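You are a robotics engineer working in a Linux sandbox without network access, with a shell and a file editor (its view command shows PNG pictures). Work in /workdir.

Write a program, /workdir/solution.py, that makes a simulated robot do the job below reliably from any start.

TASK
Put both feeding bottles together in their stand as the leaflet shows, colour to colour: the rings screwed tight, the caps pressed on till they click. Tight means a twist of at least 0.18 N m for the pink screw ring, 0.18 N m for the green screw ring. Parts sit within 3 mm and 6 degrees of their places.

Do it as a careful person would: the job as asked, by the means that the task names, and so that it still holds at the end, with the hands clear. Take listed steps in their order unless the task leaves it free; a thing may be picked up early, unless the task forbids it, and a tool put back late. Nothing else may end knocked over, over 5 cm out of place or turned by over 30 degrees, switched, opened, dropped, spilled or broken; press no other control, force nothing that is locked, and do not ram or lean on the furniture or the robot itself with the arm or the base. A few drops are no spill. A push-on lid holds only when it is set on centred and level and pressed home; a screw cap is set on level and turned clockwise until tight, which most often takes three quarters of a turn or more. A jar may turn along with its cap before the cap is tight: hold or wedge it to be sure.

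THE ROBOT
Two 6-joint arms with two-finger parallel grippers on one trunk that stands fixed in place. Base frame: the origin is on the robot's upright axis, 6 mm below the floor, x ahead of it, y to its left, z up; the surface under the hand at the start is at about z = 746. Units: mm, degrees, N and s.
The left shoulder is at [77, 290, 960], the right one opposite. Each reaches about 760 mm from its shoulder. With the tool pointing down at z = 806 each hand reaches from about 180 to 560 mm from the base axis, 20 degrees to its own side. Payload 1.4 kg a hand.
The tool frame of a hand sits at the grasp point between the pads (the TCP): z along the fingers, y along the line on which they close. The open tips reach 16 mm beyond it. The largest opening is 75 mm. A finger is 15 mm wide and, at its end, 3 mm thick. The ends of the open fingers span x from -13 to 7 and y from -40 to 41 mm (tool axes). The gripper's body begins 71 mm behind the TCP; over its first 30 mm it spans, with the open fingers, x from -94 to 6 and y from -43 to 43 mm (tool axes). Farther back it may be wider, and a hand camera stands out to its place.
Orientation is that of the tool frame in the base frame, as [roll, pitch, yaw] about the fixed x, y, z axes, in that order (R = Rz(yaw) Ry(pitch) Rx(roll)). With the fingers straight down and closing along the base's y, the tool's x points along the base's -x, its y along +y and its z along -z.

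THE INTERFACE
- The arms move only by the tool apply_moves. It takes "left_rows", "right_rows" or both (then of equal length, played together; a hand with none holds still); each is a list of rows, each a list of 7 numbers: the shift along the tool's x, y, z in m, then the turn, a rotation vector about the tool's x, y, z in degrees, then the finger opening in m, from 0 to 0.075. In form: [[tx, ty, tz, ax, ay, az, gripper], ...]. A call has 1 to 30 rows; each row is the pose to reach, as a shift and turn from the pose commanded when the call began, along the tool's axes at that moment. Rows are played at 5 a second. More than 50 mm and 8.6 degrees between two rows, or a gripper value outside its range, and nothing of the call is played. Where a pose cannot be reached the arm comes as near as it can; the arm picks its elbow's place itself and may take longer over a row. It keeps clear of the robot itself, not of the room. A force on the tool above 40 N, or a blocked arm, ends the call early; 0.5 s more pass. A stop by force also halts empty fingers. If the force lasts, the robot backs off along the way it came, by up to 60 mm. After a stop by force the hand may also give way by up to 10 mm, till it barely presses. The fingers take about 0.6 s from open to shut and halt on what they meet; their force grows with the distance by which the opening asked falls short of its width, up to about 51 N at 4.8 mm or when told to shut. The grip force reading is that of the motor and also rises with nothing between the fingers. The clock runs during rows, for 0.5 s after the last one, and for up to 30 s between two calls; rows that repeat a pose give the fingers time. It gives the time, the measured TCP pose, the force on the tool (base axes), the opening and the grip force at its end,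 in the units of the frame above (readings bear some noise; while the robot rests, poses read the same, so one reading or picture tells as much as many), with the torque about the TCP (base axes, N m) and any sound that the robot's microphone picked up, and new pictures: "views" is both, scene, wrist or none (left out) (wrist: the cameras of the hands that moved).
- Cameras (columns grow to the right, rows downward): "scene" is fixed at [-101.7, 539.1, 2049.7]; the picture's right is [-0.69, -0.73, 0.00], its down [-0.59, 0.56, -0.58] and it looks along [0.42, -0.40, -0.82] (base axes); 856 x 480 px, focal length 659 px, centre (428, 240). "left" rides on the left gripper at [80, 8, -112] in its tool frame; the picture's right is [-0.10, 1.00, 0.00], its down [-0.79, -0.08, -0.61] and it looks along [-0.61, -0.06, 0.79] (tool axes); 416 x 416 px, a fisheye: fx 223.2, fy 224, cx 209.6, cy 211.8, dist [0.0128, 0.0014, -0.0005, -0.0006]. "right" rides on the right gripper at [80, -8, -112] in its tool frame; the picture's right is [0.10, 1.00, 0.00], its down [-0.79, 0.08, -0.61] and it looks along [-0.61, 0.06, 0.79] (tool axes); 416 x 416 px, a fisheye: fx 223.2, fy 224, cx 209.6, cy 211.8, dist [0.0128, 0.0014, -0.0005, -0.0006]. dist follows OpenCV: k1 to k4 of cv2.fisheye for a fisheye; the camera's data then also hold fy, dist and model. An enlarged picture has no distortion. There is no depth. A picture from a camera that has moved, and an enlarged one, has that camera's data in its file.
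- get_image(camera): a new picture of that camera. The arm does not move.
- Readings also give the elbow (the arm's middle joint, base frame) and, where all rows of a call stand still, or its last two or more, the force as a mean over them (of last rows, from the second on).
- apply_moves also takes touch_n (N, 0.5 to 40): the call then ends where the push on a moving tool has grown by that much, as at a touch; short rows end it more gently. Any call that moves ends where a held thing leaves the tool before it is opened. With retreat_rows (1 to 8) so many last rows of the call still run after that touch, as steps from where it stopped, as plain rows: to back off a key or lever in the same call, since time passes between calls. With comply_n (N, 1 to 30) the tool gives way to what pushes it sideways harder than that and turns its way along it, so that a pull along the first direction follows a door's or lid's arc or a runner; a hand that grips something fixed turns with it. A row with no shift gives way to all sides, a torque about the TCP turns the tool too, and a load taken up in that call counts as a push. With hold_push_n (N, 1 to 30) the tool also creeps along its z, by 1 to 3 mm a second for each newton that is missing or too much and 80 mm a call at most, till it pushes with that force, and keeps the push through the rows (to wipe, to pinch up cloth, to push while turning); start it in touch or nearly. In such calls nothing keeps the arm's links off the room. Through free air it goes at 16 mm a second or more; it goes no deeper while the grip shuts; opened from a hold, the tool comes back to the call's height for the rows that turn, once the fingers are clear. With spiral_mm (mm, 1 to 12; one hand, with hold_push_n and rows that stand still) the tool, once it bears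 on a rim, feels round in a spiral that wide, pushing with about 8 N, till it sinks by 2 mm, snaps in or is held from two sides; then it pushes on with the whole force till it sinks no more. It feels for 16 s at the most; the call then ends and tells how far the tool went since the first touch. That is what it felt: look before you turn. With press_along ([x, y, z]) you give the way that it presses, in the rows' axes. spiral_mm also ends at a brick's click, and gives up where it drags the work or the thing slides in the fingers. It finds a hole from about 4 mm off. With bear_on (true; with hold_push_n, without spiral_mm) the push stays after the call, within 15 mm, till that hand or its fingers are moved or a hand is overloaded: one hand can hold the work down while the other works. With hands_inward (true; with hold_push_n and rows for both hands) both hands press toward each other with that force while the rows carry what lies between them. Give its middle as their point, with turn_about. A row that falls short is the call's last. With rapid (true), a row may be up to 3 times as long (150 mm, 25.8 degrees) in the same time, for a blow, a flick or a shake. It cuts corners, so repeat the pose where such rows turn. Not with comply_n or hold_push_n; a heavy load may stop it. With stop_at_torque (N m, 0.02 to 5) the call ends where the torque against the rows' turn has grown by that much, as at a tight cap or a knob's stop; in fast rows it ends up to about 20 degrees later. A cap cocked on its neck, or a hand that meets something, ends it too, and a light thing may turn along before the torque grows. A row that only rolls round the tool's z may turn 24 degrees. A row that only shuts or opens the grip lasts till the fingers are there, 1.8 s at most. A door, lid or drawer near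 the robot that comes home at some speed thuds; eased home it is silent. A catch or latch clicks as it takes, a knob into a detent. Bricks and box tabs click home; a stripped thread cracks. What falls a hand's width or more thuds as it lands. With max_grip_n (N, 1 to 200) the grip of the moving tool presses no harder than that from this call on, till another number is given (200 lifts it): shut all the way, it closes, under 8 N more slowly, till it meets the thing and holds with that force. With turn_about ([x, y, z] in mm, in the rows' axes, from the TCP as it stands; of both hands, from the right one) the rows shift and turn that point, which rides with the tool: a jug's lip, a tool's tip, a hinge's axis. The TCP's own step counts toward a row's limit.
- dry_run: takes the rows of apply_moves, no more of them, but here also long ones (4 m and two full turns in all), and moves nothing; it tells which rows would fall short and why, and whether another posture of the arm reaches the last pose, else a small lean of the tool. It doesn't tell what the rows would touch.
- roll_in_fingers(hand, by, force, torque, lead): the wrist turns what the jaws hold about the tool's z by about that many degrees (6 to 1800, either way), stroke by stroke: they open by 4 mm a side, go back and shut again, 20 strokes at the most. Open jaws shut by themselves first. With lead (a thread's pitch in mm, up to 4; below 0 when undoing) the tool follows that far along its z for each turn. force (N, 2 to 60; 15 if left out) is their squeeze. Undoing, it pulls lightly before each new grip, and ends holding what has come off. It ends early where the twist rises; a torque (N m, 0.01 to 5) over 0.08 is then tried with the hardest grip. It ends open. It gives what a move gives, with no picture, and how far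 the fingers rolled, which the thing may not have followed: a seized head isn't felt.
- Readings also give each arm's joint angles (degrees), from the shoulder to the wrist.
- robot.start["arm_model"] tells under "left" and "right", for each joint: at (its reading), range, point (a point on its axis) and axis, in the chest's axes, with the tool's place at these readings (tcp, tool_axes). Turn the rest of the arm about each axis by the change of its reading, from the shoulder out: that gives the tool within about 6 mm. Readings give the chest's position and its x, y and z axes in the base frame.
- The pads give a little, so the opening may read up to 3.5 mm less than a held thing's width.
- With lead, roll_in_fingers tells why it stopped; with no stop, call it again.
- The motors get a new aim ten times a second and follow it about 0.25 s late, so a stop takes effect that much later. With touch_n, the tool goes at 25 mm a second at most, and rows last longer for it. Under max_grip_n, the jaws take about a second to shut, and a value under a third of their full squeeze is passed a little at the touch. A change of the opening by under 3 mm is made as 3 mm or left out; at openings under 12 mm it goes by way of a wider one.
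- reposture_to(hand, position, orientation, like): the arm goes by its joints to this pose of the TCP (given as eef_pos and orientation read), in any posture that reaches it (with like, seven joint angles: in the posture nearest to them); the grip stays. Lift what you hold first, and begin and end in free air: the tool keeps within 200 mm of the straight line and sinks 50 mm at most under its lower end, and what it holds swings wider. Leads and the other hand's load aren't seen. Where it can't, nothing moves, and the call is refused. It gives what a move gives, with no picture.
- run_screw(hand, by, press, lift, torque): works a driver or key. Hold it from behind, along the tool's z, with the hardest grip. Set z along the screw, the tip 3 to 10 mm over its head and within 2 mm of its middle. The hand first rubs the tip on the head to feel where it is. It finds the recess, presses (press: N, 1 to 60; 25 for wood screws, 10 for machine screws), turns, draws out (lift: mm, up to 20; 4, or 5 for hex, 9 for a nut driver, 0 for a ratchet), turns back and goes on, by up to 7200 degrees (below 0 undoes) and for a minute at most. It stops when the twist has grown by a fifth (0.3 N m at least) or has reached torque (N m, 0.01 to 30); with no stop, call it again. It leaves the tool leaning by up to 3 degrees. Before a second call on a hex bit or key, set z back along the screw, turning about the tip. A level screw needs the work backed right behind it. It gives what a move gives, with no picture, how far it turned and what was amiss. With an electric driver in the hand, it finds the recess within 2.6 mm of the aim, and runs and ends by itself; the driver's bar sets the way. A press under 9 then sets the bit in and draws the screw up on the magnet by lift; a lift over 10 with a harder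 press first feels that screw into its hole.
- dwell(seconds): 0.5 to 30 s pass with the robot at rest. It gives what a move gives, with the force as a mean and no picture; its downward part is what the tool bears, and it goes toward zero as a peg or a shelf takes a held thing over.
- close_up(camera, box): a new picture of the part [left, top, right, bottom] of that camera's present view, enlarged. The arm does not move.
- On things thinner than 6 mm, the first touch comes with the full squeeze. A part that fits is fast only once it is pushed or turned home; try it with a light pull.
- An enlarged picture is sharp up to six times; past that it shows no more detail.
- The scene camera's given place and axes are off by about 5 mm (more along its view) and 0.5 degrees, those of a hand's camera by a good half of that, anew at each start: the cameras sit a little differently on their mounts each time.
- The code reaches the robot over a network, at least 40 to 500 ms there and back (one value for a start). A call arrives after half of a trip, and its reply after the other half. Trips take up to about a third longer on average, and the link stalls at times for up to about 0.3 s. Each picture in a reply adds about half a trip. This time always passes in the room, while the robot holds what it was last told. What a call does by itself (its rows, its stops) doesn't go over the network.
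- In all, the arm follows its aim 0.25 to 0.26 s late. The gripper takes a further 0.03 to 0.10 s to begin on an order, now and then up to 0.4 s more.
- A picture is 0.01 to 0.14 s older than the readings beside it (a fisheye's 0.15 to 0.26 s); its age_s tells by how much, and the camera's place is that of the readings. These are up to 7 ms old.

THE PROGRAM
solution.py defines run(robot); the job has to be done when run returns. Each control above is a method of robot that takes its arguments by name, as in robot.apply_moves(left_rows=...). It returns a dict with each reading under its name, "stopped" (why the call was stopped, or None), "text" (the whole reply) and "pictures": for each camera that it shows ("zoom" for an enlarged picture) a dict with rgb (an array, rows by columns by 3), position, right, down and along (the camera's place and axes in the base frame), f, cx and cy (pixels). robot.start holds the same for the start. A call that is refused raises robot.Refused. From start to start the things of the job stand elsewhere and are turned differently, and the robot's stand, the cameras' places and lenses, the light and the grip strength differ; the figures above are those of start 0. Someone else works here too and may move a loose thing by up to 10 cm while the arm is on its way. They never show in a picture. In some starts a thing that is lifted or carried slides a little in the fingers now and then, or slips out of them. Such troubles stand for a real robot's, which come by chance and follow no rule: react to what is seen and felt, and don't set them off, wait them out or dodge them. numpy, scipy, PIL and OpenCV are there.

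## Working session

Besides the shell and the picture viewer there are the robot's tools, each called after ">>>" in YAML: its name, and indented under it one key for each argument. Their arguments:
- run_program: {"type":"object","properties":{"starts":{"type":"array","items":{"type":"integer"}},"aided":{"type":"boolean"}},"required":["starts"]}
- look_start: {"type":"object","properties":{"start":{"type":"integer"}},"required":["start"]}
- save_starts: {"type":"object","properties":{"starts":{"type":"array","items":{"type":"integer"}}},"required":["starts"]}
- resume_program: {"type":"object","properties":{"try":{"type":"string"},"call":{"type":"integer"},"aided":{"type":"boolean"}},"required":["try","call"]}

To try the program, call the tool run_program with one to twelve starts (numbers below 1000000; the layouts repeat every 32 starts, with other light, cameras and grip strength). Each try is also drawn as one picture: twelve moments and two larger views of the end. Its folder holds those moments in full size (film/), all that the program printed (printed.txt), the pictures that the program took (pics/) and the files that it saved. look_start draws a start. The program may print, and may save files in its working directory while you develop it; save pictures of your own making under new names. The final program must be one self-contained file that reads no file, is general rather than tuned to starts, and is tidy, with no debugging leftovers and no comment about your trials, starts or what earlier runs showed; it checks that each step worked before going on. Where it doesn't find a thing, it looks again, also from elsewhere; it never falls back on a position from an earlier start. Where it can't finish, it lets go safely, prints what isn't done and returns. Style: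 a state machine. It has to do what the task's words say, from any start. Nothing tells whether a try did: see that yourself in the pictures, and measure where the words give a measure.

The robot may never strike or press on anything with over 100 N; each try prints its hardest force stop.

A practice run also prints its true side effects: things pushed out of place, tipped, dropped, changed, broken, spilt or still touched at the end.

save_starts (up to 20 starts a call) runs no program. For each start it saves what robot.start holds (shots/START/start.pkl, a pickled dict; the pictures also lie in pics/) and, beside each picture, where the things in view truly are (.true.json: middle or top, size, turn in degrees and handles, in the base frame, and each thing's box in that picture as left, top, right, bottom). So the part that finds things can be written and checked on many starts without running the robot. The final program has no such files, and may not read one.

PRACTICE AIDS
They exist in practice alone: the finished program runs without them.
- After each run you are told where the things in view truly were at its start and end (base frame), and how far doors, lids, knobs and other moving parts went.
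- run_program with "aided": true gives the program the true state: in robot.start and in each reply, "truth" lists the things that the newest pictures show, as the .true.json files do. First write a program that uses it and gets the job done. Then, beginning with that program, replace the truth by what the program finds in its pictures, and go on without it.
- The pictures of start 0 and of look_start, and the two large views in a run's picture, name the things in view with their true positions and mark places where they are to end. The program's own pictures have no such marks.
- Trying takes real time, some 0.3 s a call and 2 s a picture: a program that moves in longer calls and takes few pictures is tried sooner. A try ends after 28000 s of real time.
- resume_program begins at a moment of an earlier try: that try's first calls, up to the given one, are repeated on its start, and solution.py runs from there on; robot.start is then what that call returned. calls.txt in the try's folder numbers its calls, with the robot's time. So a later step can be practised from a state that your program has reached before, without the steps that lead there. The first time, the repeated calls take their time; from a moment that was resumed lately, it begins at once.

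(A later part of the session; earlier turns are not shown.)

```bash
cd /workdir; cat > tools/mont.py <<'E'
import sys
from PIL import Image, ImageDraw
def mont(out,files,cols=2,scale=1.0):
    ims=[Image.open(f).convert('RGB') for f in files]
    ims=[i.resize((int(i.width*scale),int(i.height*scale)),Image.LANCZOS) for i in ims]
    w=max(i.width for i in ims);h=max(i.height for i in ims)
    W=Image.new('RGB',(w*cols,h*((len(ims)+cols-1)//cols)))
    for k,i in enumerate(ims):
        W.paste(i,((k%cols)*w,(k//cols)*h)); ImageDraw.Draw(W).text(((k%cols)*w+3,(k//cols)*h+3),'/'.join(files[k].split('/')[-3:])[-45:],fill=(255,255,0))
    W.save(out)
if __name__=='__main__':
    mont(sys.argv[1],sys.argv[4:],int(sys.argv[2]),float(sys.argv[3]))
E
R=runs/003_start4; python3 tools/mont.py view/a.png 2 1.15 $R/z_leaf?.png; python3 tools/mont.py view/b.png 2 1 $R/z_{stand,tube,tube2,bottle,teat,ring,cap,block}.png
```

```text
(no output)
```

View /workdir/view/a.png

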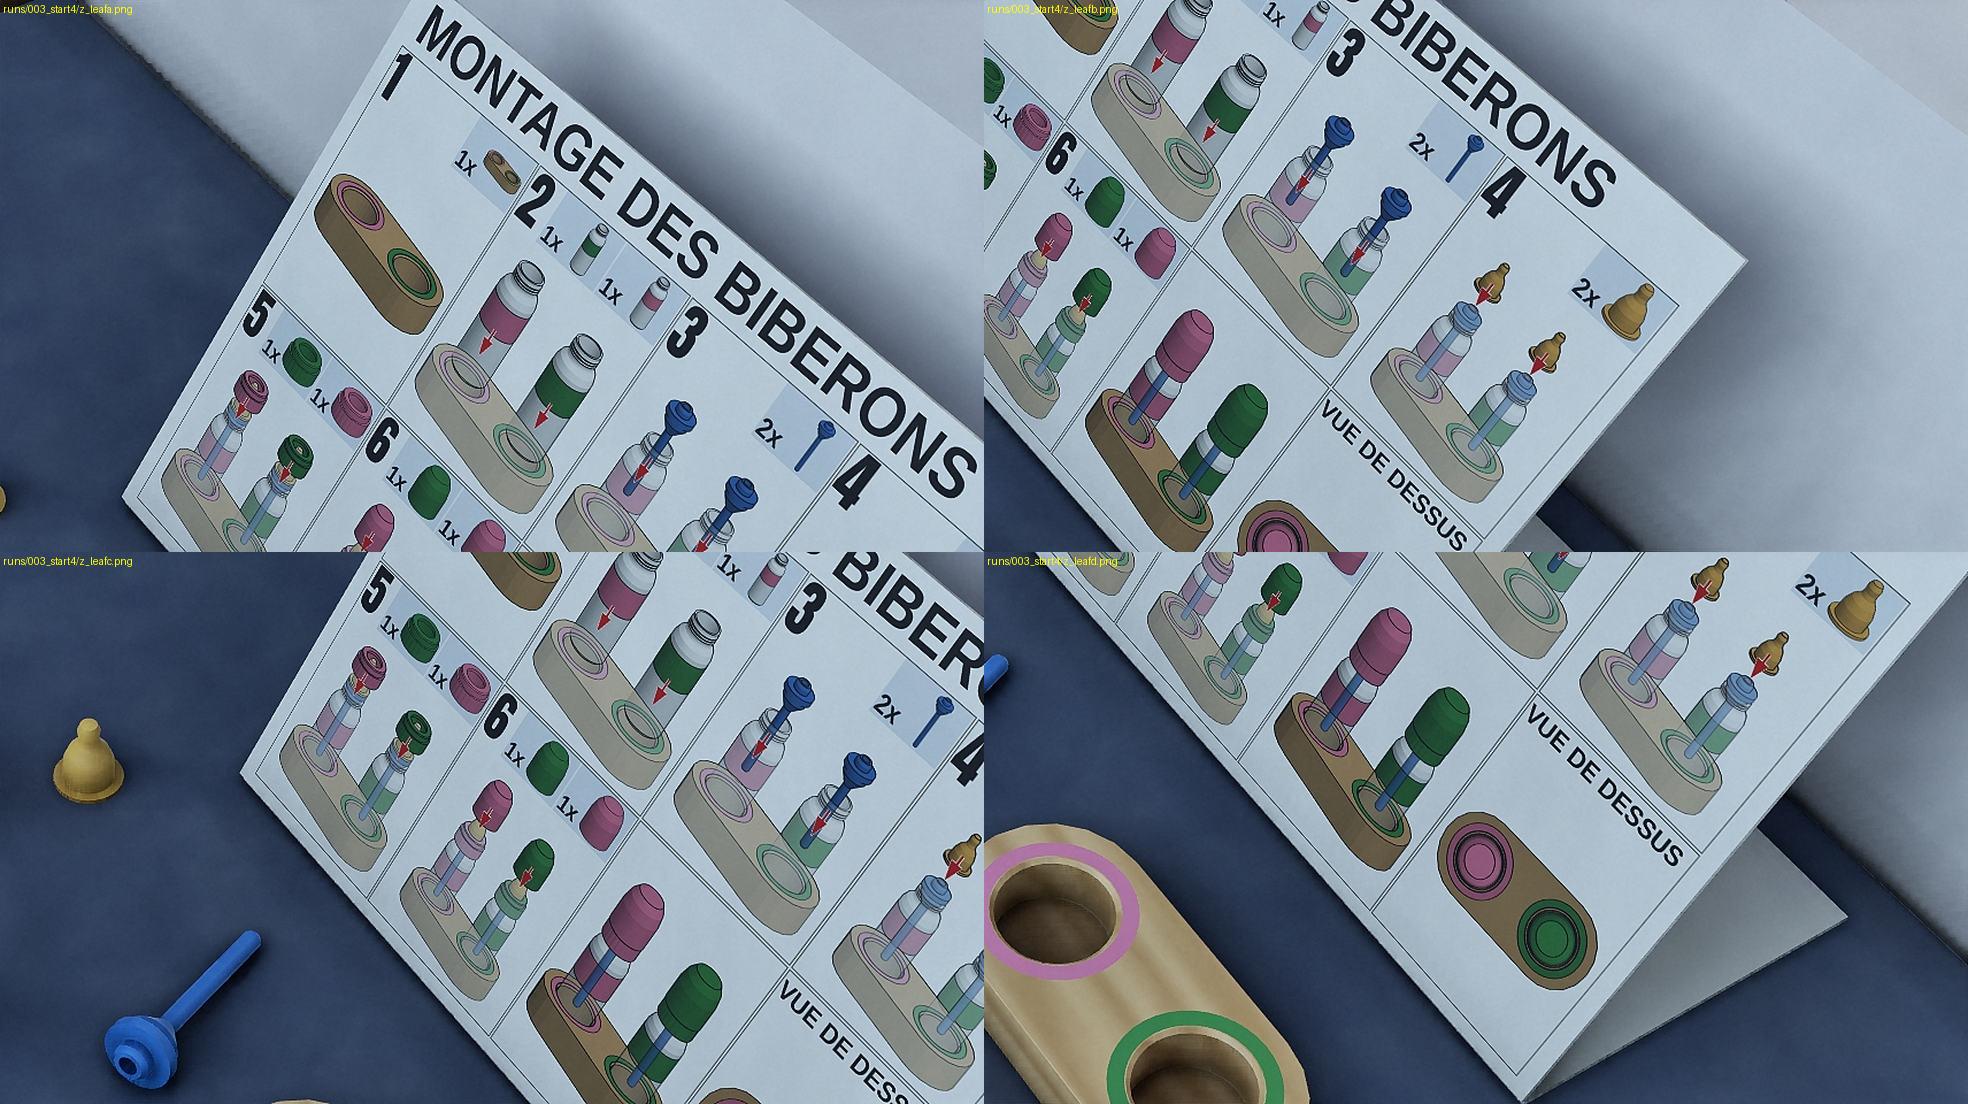

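View /workdir/view/b.png

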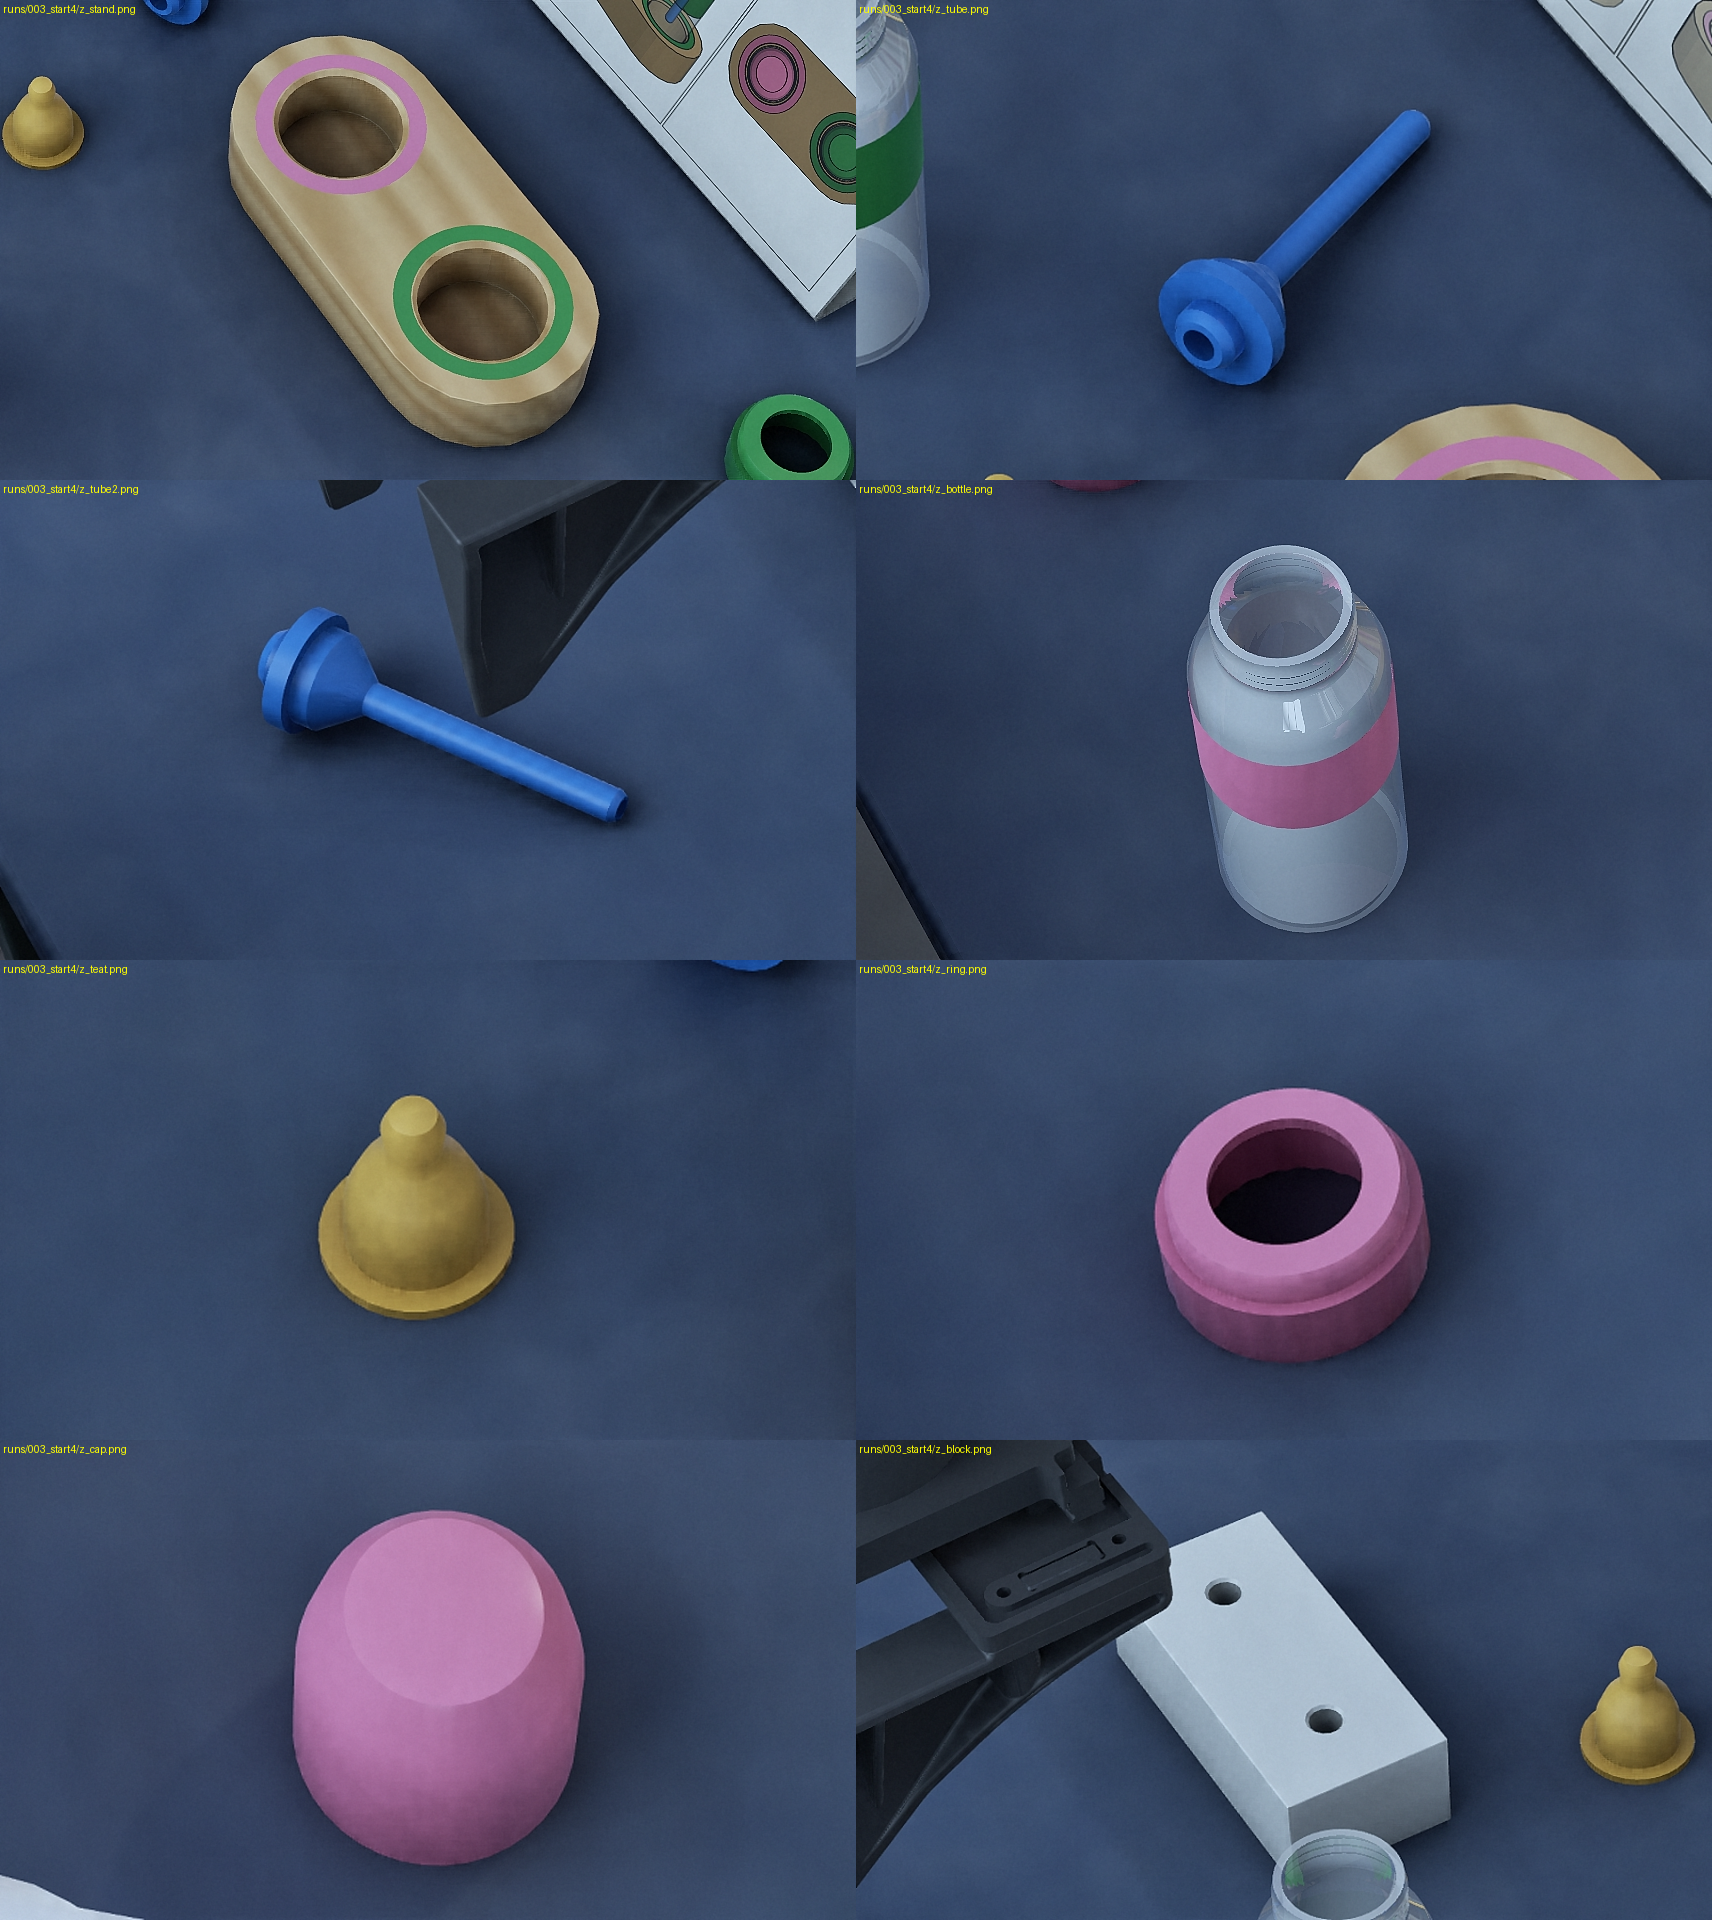

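```bash
cd /workdir; cat > tools/layplot.py <<'E'
import json,pickle,numpy as np,cv2
W=np.full((4*400,8*250+0,3),255,np.uint8)
W=np.full((8*250,4*420,3),255,np.uint8)
S={}
for s in range(32):
    T={}
    for c in ('scene','left','right'):
        for t in json.load(open(f'shots/{s}/pics/000_{c}.true.json'))['things']:
            T[(t['name'],tuple(t['centre']))]=t
    ox=(s%4)*420+210; oy=(s//4)*250+255; k=0.3
    P=lambda x,y:(int(ox-y*k),int(oy-x*k))
    cv2.rectangle(W,(ox-210,oy-255),(ox+210,oy-5),(0,0,0),1)
    cv2.putText(W,f'{s} n={len(T)}',(ox-205,oy-235),0,0.5,(0,0,0))
    for y in (300,-300):
        pts=np.array([P(60+r*np.cos(a),y+r*np.sin(a)) for r in (490,) for a in np.linspace(-1.5,1.5,50) if abs(y+r*np.sin(a))<690])
        cv2.polylines(W,[pts],False,(190,190,190)); cv2.circle(W,P(60,y),4,(0,0,0),-1)
    for t in T.values():
        n=t['name'];x,y,z=t['centre'];a=np.radians(t['yaw'])
        S.setdefault(n,[]).append((x,y,min(np.hypot(x-60,y-300),np.hypot(x-60,y+300)),t['tilt'],t['foot_top_z'][0],*t['size']))
        col=(180,105,255) if 'pink' in n else (0,160,0) if 'green' in n else (255,80,0) if 'blue' in n else (0,180,230) if 'amber' in n else (80,130,170) if 'beech' in n else (120,120,120)
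        if 'stand' in n or 'block' in n or 'leaf' in n:
            u=np.array([np.cos(a),np.sin(a)])*t['size'][0]/2;v=np.array([-np.sin(a),np.cos(a)])*t['size'][1]/2
            cv2.polylines(W,[np.array([P(*(np.array([x,y])+i*u+j*v)) for i,j in((1,1),(1,-1),(-1,-1),(-1,1))])],True,col,2)
        else:
            cv2.circle(W,P(x,y),int(t['size'][0]/2*k),col,2 if 'ring' in n else -1)
            if 'bottle' in n: cv2.putText(W,'B',P(x-15,y+15),0,0.4,(0,0,0),1)
cv2.imwrite('view/lay.png',W)
np.set_printoptions(suppress=True,linewidth=200)
for n,v in S.items():
    v=np.array(v);print(n,len(v),v.min(0).round(),v.max(0).round(),'reach pct',np.percentile(v[:,2],[10,50,75,90,97]).round())
E
python3 tools/layplot.py; grep leaflet lay.txt
```

```text
beech bottle stand 32 [ 289. -201.  319.    0.  730.  200.   92.   36.] [610. 205. 576.   0. 750. 200.  92.  36.] reach pct [351. 473. 521. 538. 562.]
pink feeding bottle 32 [ 271. -496.  307.    0.  730.   52.   52.  126.] [712. 123. 660.   0. 750.  52.  52. 126.] reach pct [332. 457. 545. 594. 654.]
blue vent tube 64 [ 240. -242.  196.   82.  712.   36.   36.  112.] [796. 556. 736.  82. 733.  36.  36. 112.] reach pct [285. 413. 527. 606. 668.]
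amber teat 64 [ 172. -453.  154.    0.  730.   36.   36.   40.] [719. 593. 662.   0. 750.  36.  36.  40.] reach pct [287. 449. 529. 600. 643.]
green feeding bottle 32 [ 279. -107.  286.    0.  730.   52.   52.  126.] [733. 433. 673.   0. 750.  52.  52. 126.] reach pct [321. 430. 501. 563. 625.]
pink screw ring 32 [ 242. -164.  186.    0.  730.   49.   49.   24.] [727. 421. 674.   0. 750.  49.  49.  24.] reach pct [240. 385. 492. 591. 651.]
pink teat cap 32 [ 264. -578.  234.    0.  730.   50.   50.   50.] [668. 226. 636.   0. 750.  50.  50.  50.] reach pct [334. 448. 488. 560. 625.]
green screw ring 32 [ 228. -478.  220.    0.  730.   49.   49.   24.] [687. 158. 644.   0. 750.  49.  49.  24.] reach pct [278. 394. 439. 601. 639.]
green teat cap 32 [ 257. -420.  209.    0.  730.   50.   50.   50.] [719.  66. 666.   0. 750.  50.  50.  50.] reach pct [367. 501. 576. 609. 623.]
white draining block 26 [341. 115. 312.   0. 730. 120.  56.  36.] [620. 494. 565.   0. 750. 120.  56.  36.] reach pct [379. 451. 494. 533. 563.]
leaflet 6 [ 654. -318.  604.    0.  730.  420.  193.  265.] [718. 274. 693.   0. 746. 420. 193. 265.] reach pct [610. 652. 681. 688. 692.]
    leaflet [675.0, 274.0, 879.0] [420.0, 193.0, 265.0] -82.0 0 [746.0, 1012.0]
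    leaflet [718.0, 81.0, 873.0] [420.0, 193.0, 265.0] -82.0 0 [740.0, 1005.0]
    leaflet [690.0, 52.0, 868.0] [420.0, 193.0, 265.0] -101.0 0 [735.0, 1001.0]
    leaflet [654.0, 192.0, 865.0] [420.0, 193.0, 265.0] -79.0 0 [732.0, 998.0]
    leaflet [687.0, -318.0, 864.0] [420.0, 193.0, 265.0] -103.0 0 [732.0, 997.0]
    leaflet [712.0, 101.0, 863.0] [420.0, 193.0, 265.0] -80.0 0 [730.0, 995.0]
```

View /workdir/view/lay.png

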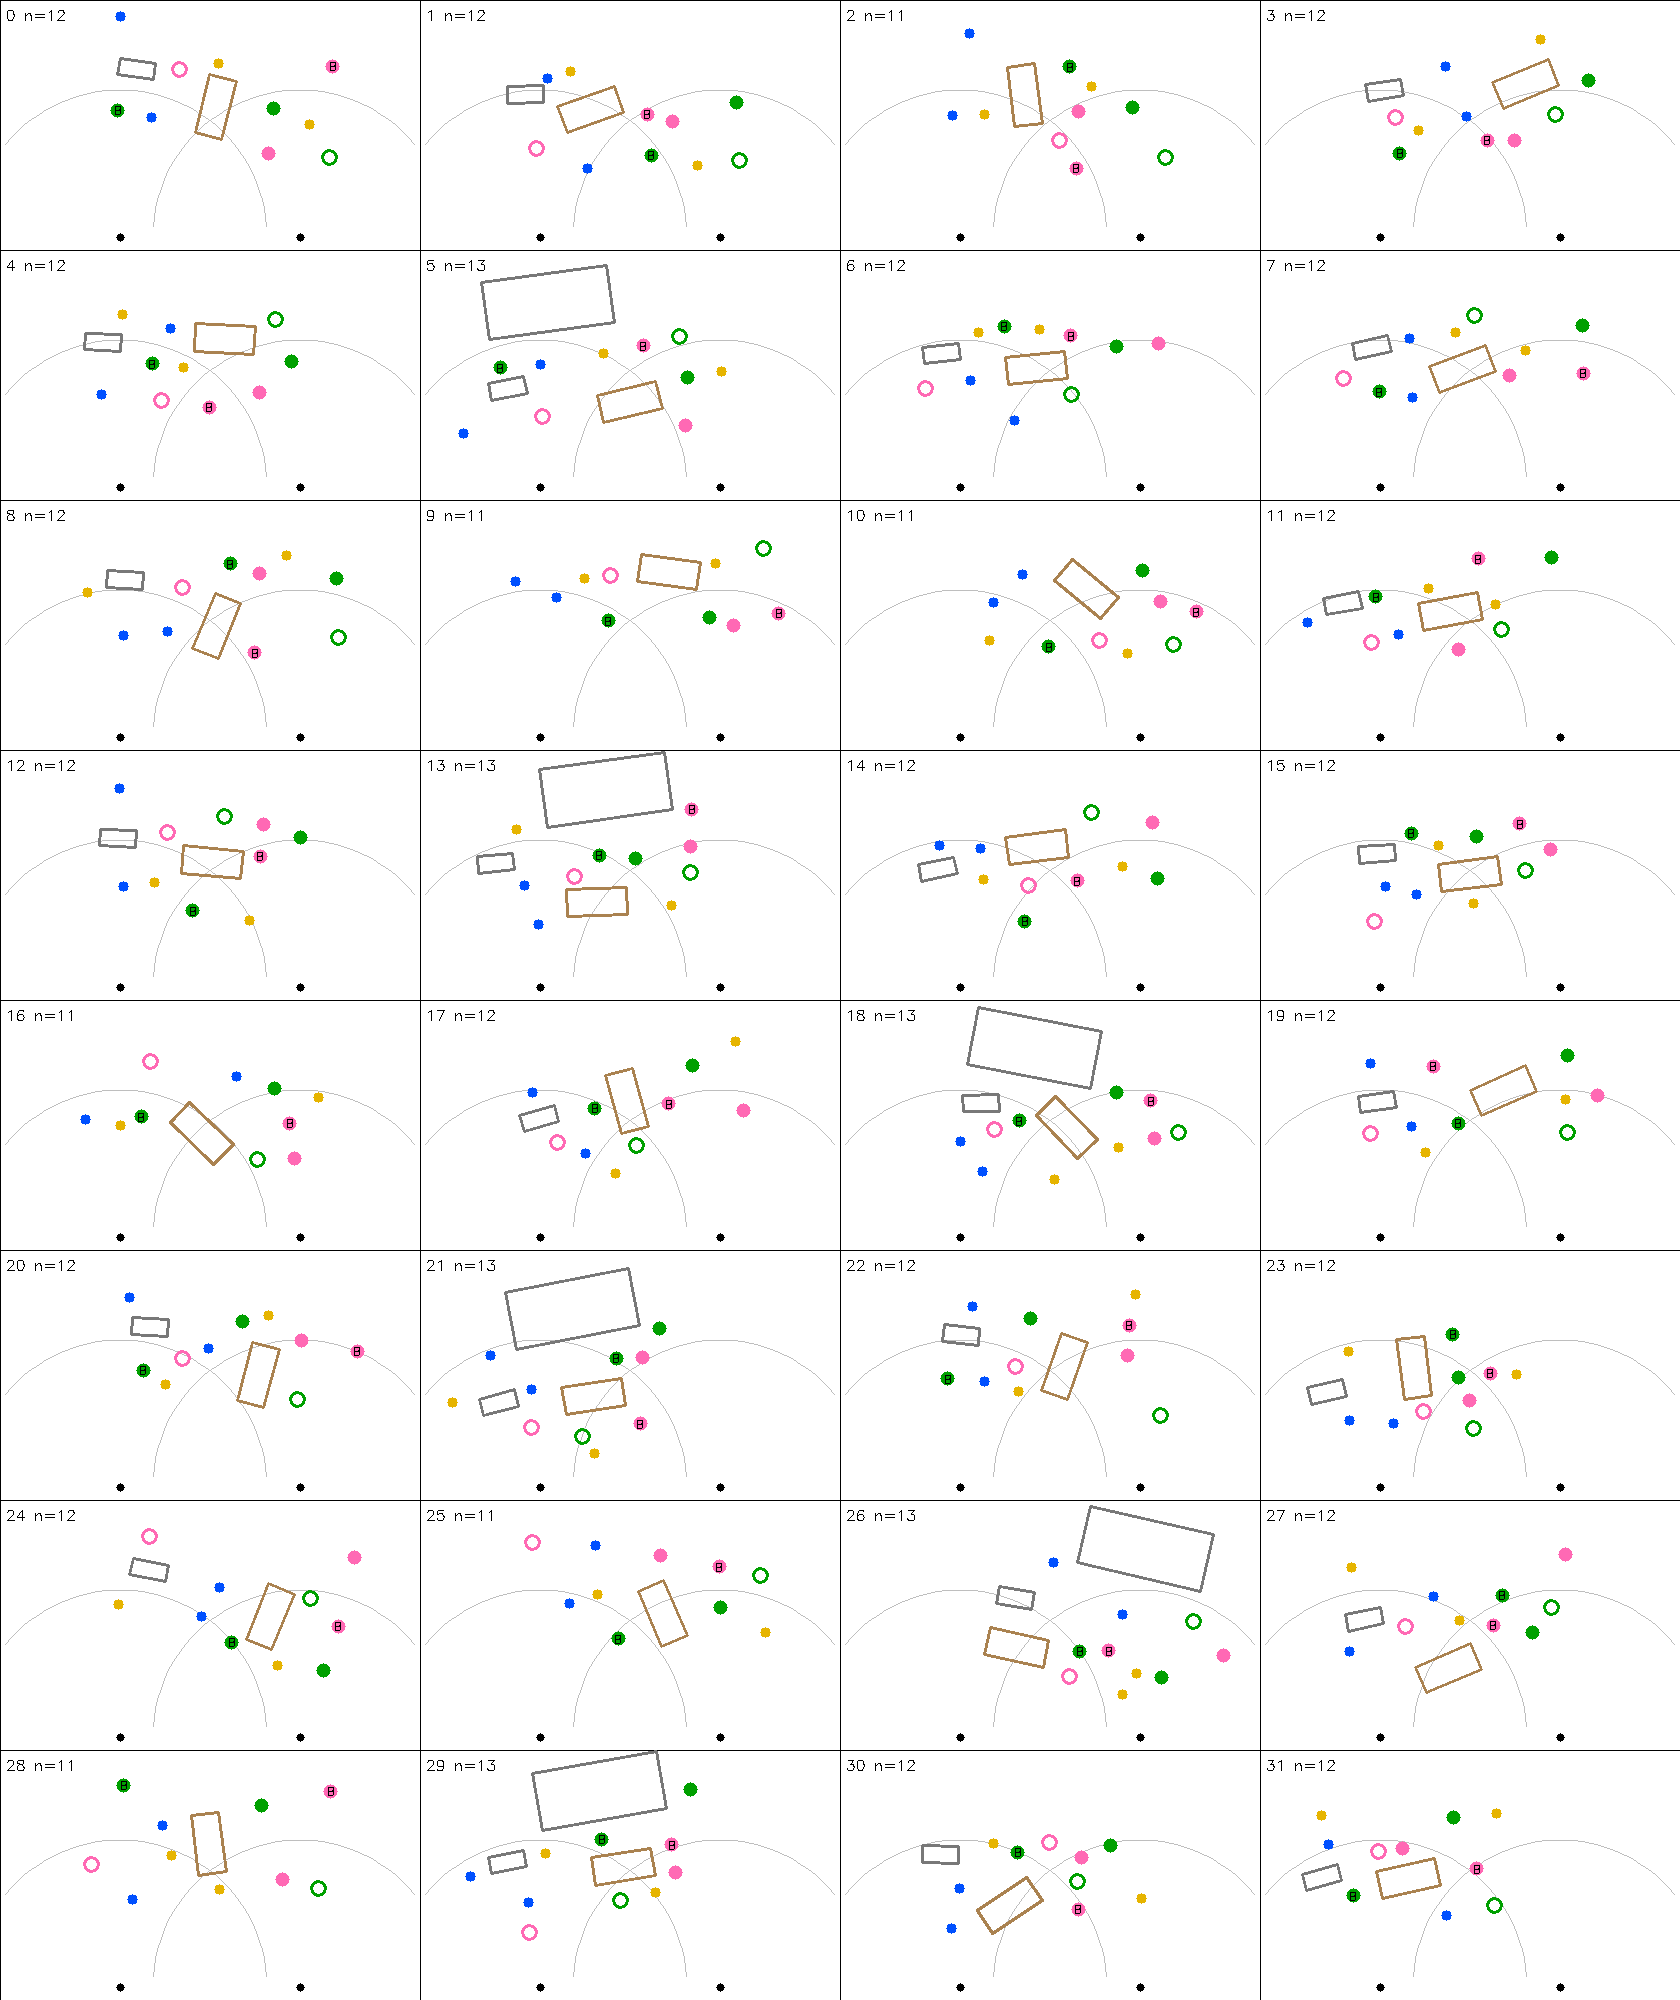

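```bash
cd /workdir; python3 tools/mont.py view/a.png 4 0.58 $(for i in $(seq 8 31); do echo shots/$i/pics/000_scene.png; done); python3 tools/mont.py view/b.png 5 0.95 $(for i in 0 1 2 4 7 9 12 15 20 28; do echo shots/$i/pics/000_left.png shots/$i/pics/000_right.png; done)
python3 -c "
import pickle,numpy as np
from scipy.spatial.transform import Rotation as R
np.set_printoptions(suppress=True,precision=3,linewidth=200)
for s in range(0,32,3):
    d=pickle.load(open(f'shots/{s}/start.pkl','rb'))
    for h in ('left','right'):
        p=d['pictures'][h];M=R.from_euler('xyz',d[h+'_orientation'],degrees=True).as_matrix()
        print(s,h,M.T@(p['position']-d[h+'_eef_pos']),M.T@p['right'],M.T@p['along'],p['f'],p['fy'],p['cx'],p['cy'],p['dist'],d['arm_model'][h]['point'][0],d['chest position'],d['chest axes'][0])
"
```

```text
0 left [  80.597    7.794 -111.571] [-0.099  0.995 -0.   ] [-0.609 -0.06   0.791] 223.2 224.0 209.6 211.8 [ 0.013  0.001 -0.001 -0.001] [60.0, 300.0, -40.9] [-0.1, -0.1, 960.0] [1.0, 0.0004, 0.0]
0 right [  80.839   -8.01  -111.802] [ 0.097  0.995 -0.   ] [-0.609  0.059  0.791] 223.2 224.0 209.6 211.8 [ 0.013  0.001 -0.001 -0.001] [60.0, -300.0, -40.9] [-0.1, -0.1, 960.0] [1.0, 0.0004, 0.0]
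3 left [  80.062    7.927 -111.359] [-0.098  0.995  0.001] [-0.609 -0.061  0.791] 223.2 224.0 209.6 211.8 [ 0.013  0.001 -0.001 -0.001] [60.0, 300.0, -40.9] [-0.0, 0.0, 959.9] [1.0, 0.0, 0.0]
3 right [  80.778   -8.118 -111.939] [0.098 0.995 0.001] [-0.61   0.059  0.79 ] 223.2 224.0 209.6 211.8 [ 0.013  0.001 -0.001 -0.001] [60.0, -300.0, -40.9] [-0.0, 0.0, 959.9] [1.0, 0.0, 0.0]
6 left [  80.343    8.027 -111.401] [-0.098  0.995 -0.   ] [-0.609 -0.06   0.791] 223.2 224.0 209.6 211.8 [ 0.013  0.001 -0.001 -0.001] [60.0, 300.0, -40.9] [0.0, 0.1, 960.1] [1.0, -0.0001, 0.0]
6 right [  80.372   -8.106 -111.873] [ 0.099  0.995 -0.   ] [-0.608  0.06   0.792] 223.2 224.0 209.6 211.8 [ 0.013  0.001 -0.001 -0.001] [60.0, -300.0, -40.9] [0.0, 0.1, 960.1] [1.0, -0.0001, 0.0]
9 left [  80.653    7.918 -111.69 ] [-0.096  0.995  0.002] [-0.608 -0.06   0.791] 223.2 224.0 209.6 211.8 [ 0.013  0.001 -0.001 -0.001] [60.0, 300.0, -40.9] [0.1, -0.0, 960.3] [1.0, 0.0, 0.0]
9 right [  80.811   -8.025 -111.855] [0.1   0.995 0.   ] [-0.608  0.06   0.792] 223.2 224.0 209.6 211.8 [ 0.013  0.001 -0.001 -0.001] [60.0, -300.0, -40.9] [0.1, -0.0, 960.3] [1.0, 0.0, 0.0]
12 left [  80.475    7.75  -111.244] [-0.098  0.995  0.001] [-0.609 -0.06   0.791] 223.2 224.0 209.6 211.8 [ 0.013  0.001 -0.001 -0.001] [60.0, 300.0, -40.9] [0.2, 0.1, 959.9] [1.0, 0.0, 0.0]
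12 right [  80.961   -8.06  -111.973] [0.096 0.995 0.002] [-0.61   0.058  0.791] 223.2 224.0 209.6 211.8 [ 0.013  0.001 -0.001 -0.001] [60.0, -300.0, -40.9] [0.2, 0.1, 959.9] [1.0, 0.0, 0.0]
15 left [  80.326    7.834 -111.463] [-0.096  0.995 -0.001] [-0.61  -0.058  0.79 ] 223.2 224.0 209.6 211.8 [ 0.013  0.001 -0.001 -0.001] [60.0, 300.0, -40.9] [-0.1, -0.0, 960.0] [1.0, -0.0005, 0.0]
15 right [  80.74    -8.011 -111.671] [0.099 0.995 0.   ] [-0.61   0.061  0.79 ] 223.2 224.0 209.6 211.8 [ 0.013  0.001 -0.001 -0.001] [60.0, -300.0, -40.9] [-0.1, -0.0, 960.0] [1.0, -0.0005, 0.0]
18 left [  80.495    7.707 -111.663] [-0.097  0.995 -0.001] [-0.61  -0.058  0.791] 223.2 224.0 209.6 211.8 [ 0.013  0.001 -0.001 -0.001] [60.0, 300.0, -40.9] [-0.1, 0.1, 959.8] [1.0, 0.0002, 0.0]
18 right [  80.727   -7.919 -111.909] [0.099 0.995 0.001] [-0.609  0.06   0.791] 223.2 224.0 209.6 211.8 [ 0.013  0.001 -0.001 -0.001] [60.0, -300.0, -40.9] [-0.1, 0.1, 959.8] [1.0, 0.0002, 0.0]
21 left [  80.577    7.994 -111.518] [-0.097  0.995 -0.   ] [-0.609 -0.059  0.791] 223.2 224.0 209.6 211.8 [ 0.013  0.001 -0.001 -0.001] [60.0, 300.0, -40.9] [0.0, -0.0, 959.9] [1.0, -0.0002, 0.0]
21 right [  80.753   -7.868 -111.846] [0.099 0.995 0.001] [-0.609  0.06   0.791] 223.2 224.0 209.6 211.8 [ 0.013  0.001 -0.001 -0.001] [60.0, -300.0, -40.9] [0.0, -0.0, 959.9] [1.0, -0.0002, 0.0]
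24 left [  80.517    8.111 -111.27 ] [-0.1    0.995 -0.001] [-0.61  -0.061  0.79 ] 223.2 224.0 209.6 211.8 [ 0.013  0.001 -0.001 -0.001] [60.0, 300.0, -40.9] [0.0, -0.0, 959.9] [1.0, 0.0, 0.0]
24 right [  81.024   -7.657 -112.111] [0.095 0.995 0.   ] [-0.611  0.058  0.789] 223.2 224.0 209.6 211.8 [ 0.013  0.001 -0.001 -0.001] [60.0, -300.0, -40.9] [0.0, -0.0, 959.9] [1.0, 0.0, 0.0]
27 left [  80.468    8.04  -111.335] [-0.098  0.995 -0.001] [-0.61  -0.059  0.79 ] 223.2 224.0 209.6 211.8 [ 0.013  0.001 -0.001 -0.001] [60.0, 300.0, -40.9] [0.0, 0.1, 960.1] [1.0, 0.0, 0.0]
27 right [  80.554   -8.171 -112.105] [ 0.097  0.995 -0.001] [-0.61   0.06   0.791] 223.2 224.0 209.6 211.8 [ 0.013  0.001 -0.001 -0.001] [60.0, -300.0, -40.9] [0.0, 0.1, 960.1] [1.0, 0.0, 0.0]
30 left [  80.666    8.113 -111.381] [-0.098  0.995  0.   ] [-0.611 -0.061  0.79 ] 223.2 224.0 209.6 211.8 [ 0.013  0.001 -0.001 -0.001] [60.0, 300.0, -40.9] [0.0, 0.2, 960.0] [1.0, 0.0004, 0.0]
30 right [  80.762   -7.844 -111.958] [0.098 0.995 0.   ] [-0.61  0.06  0.79] 223.2 224.0 209.6 211.8 [ 0.013  0.001 -0.001 -0.001] [60.0, -300.0, -40.9] [0.0, 0.2, 960.0] [1.0, 0.0004, 0.0]
```

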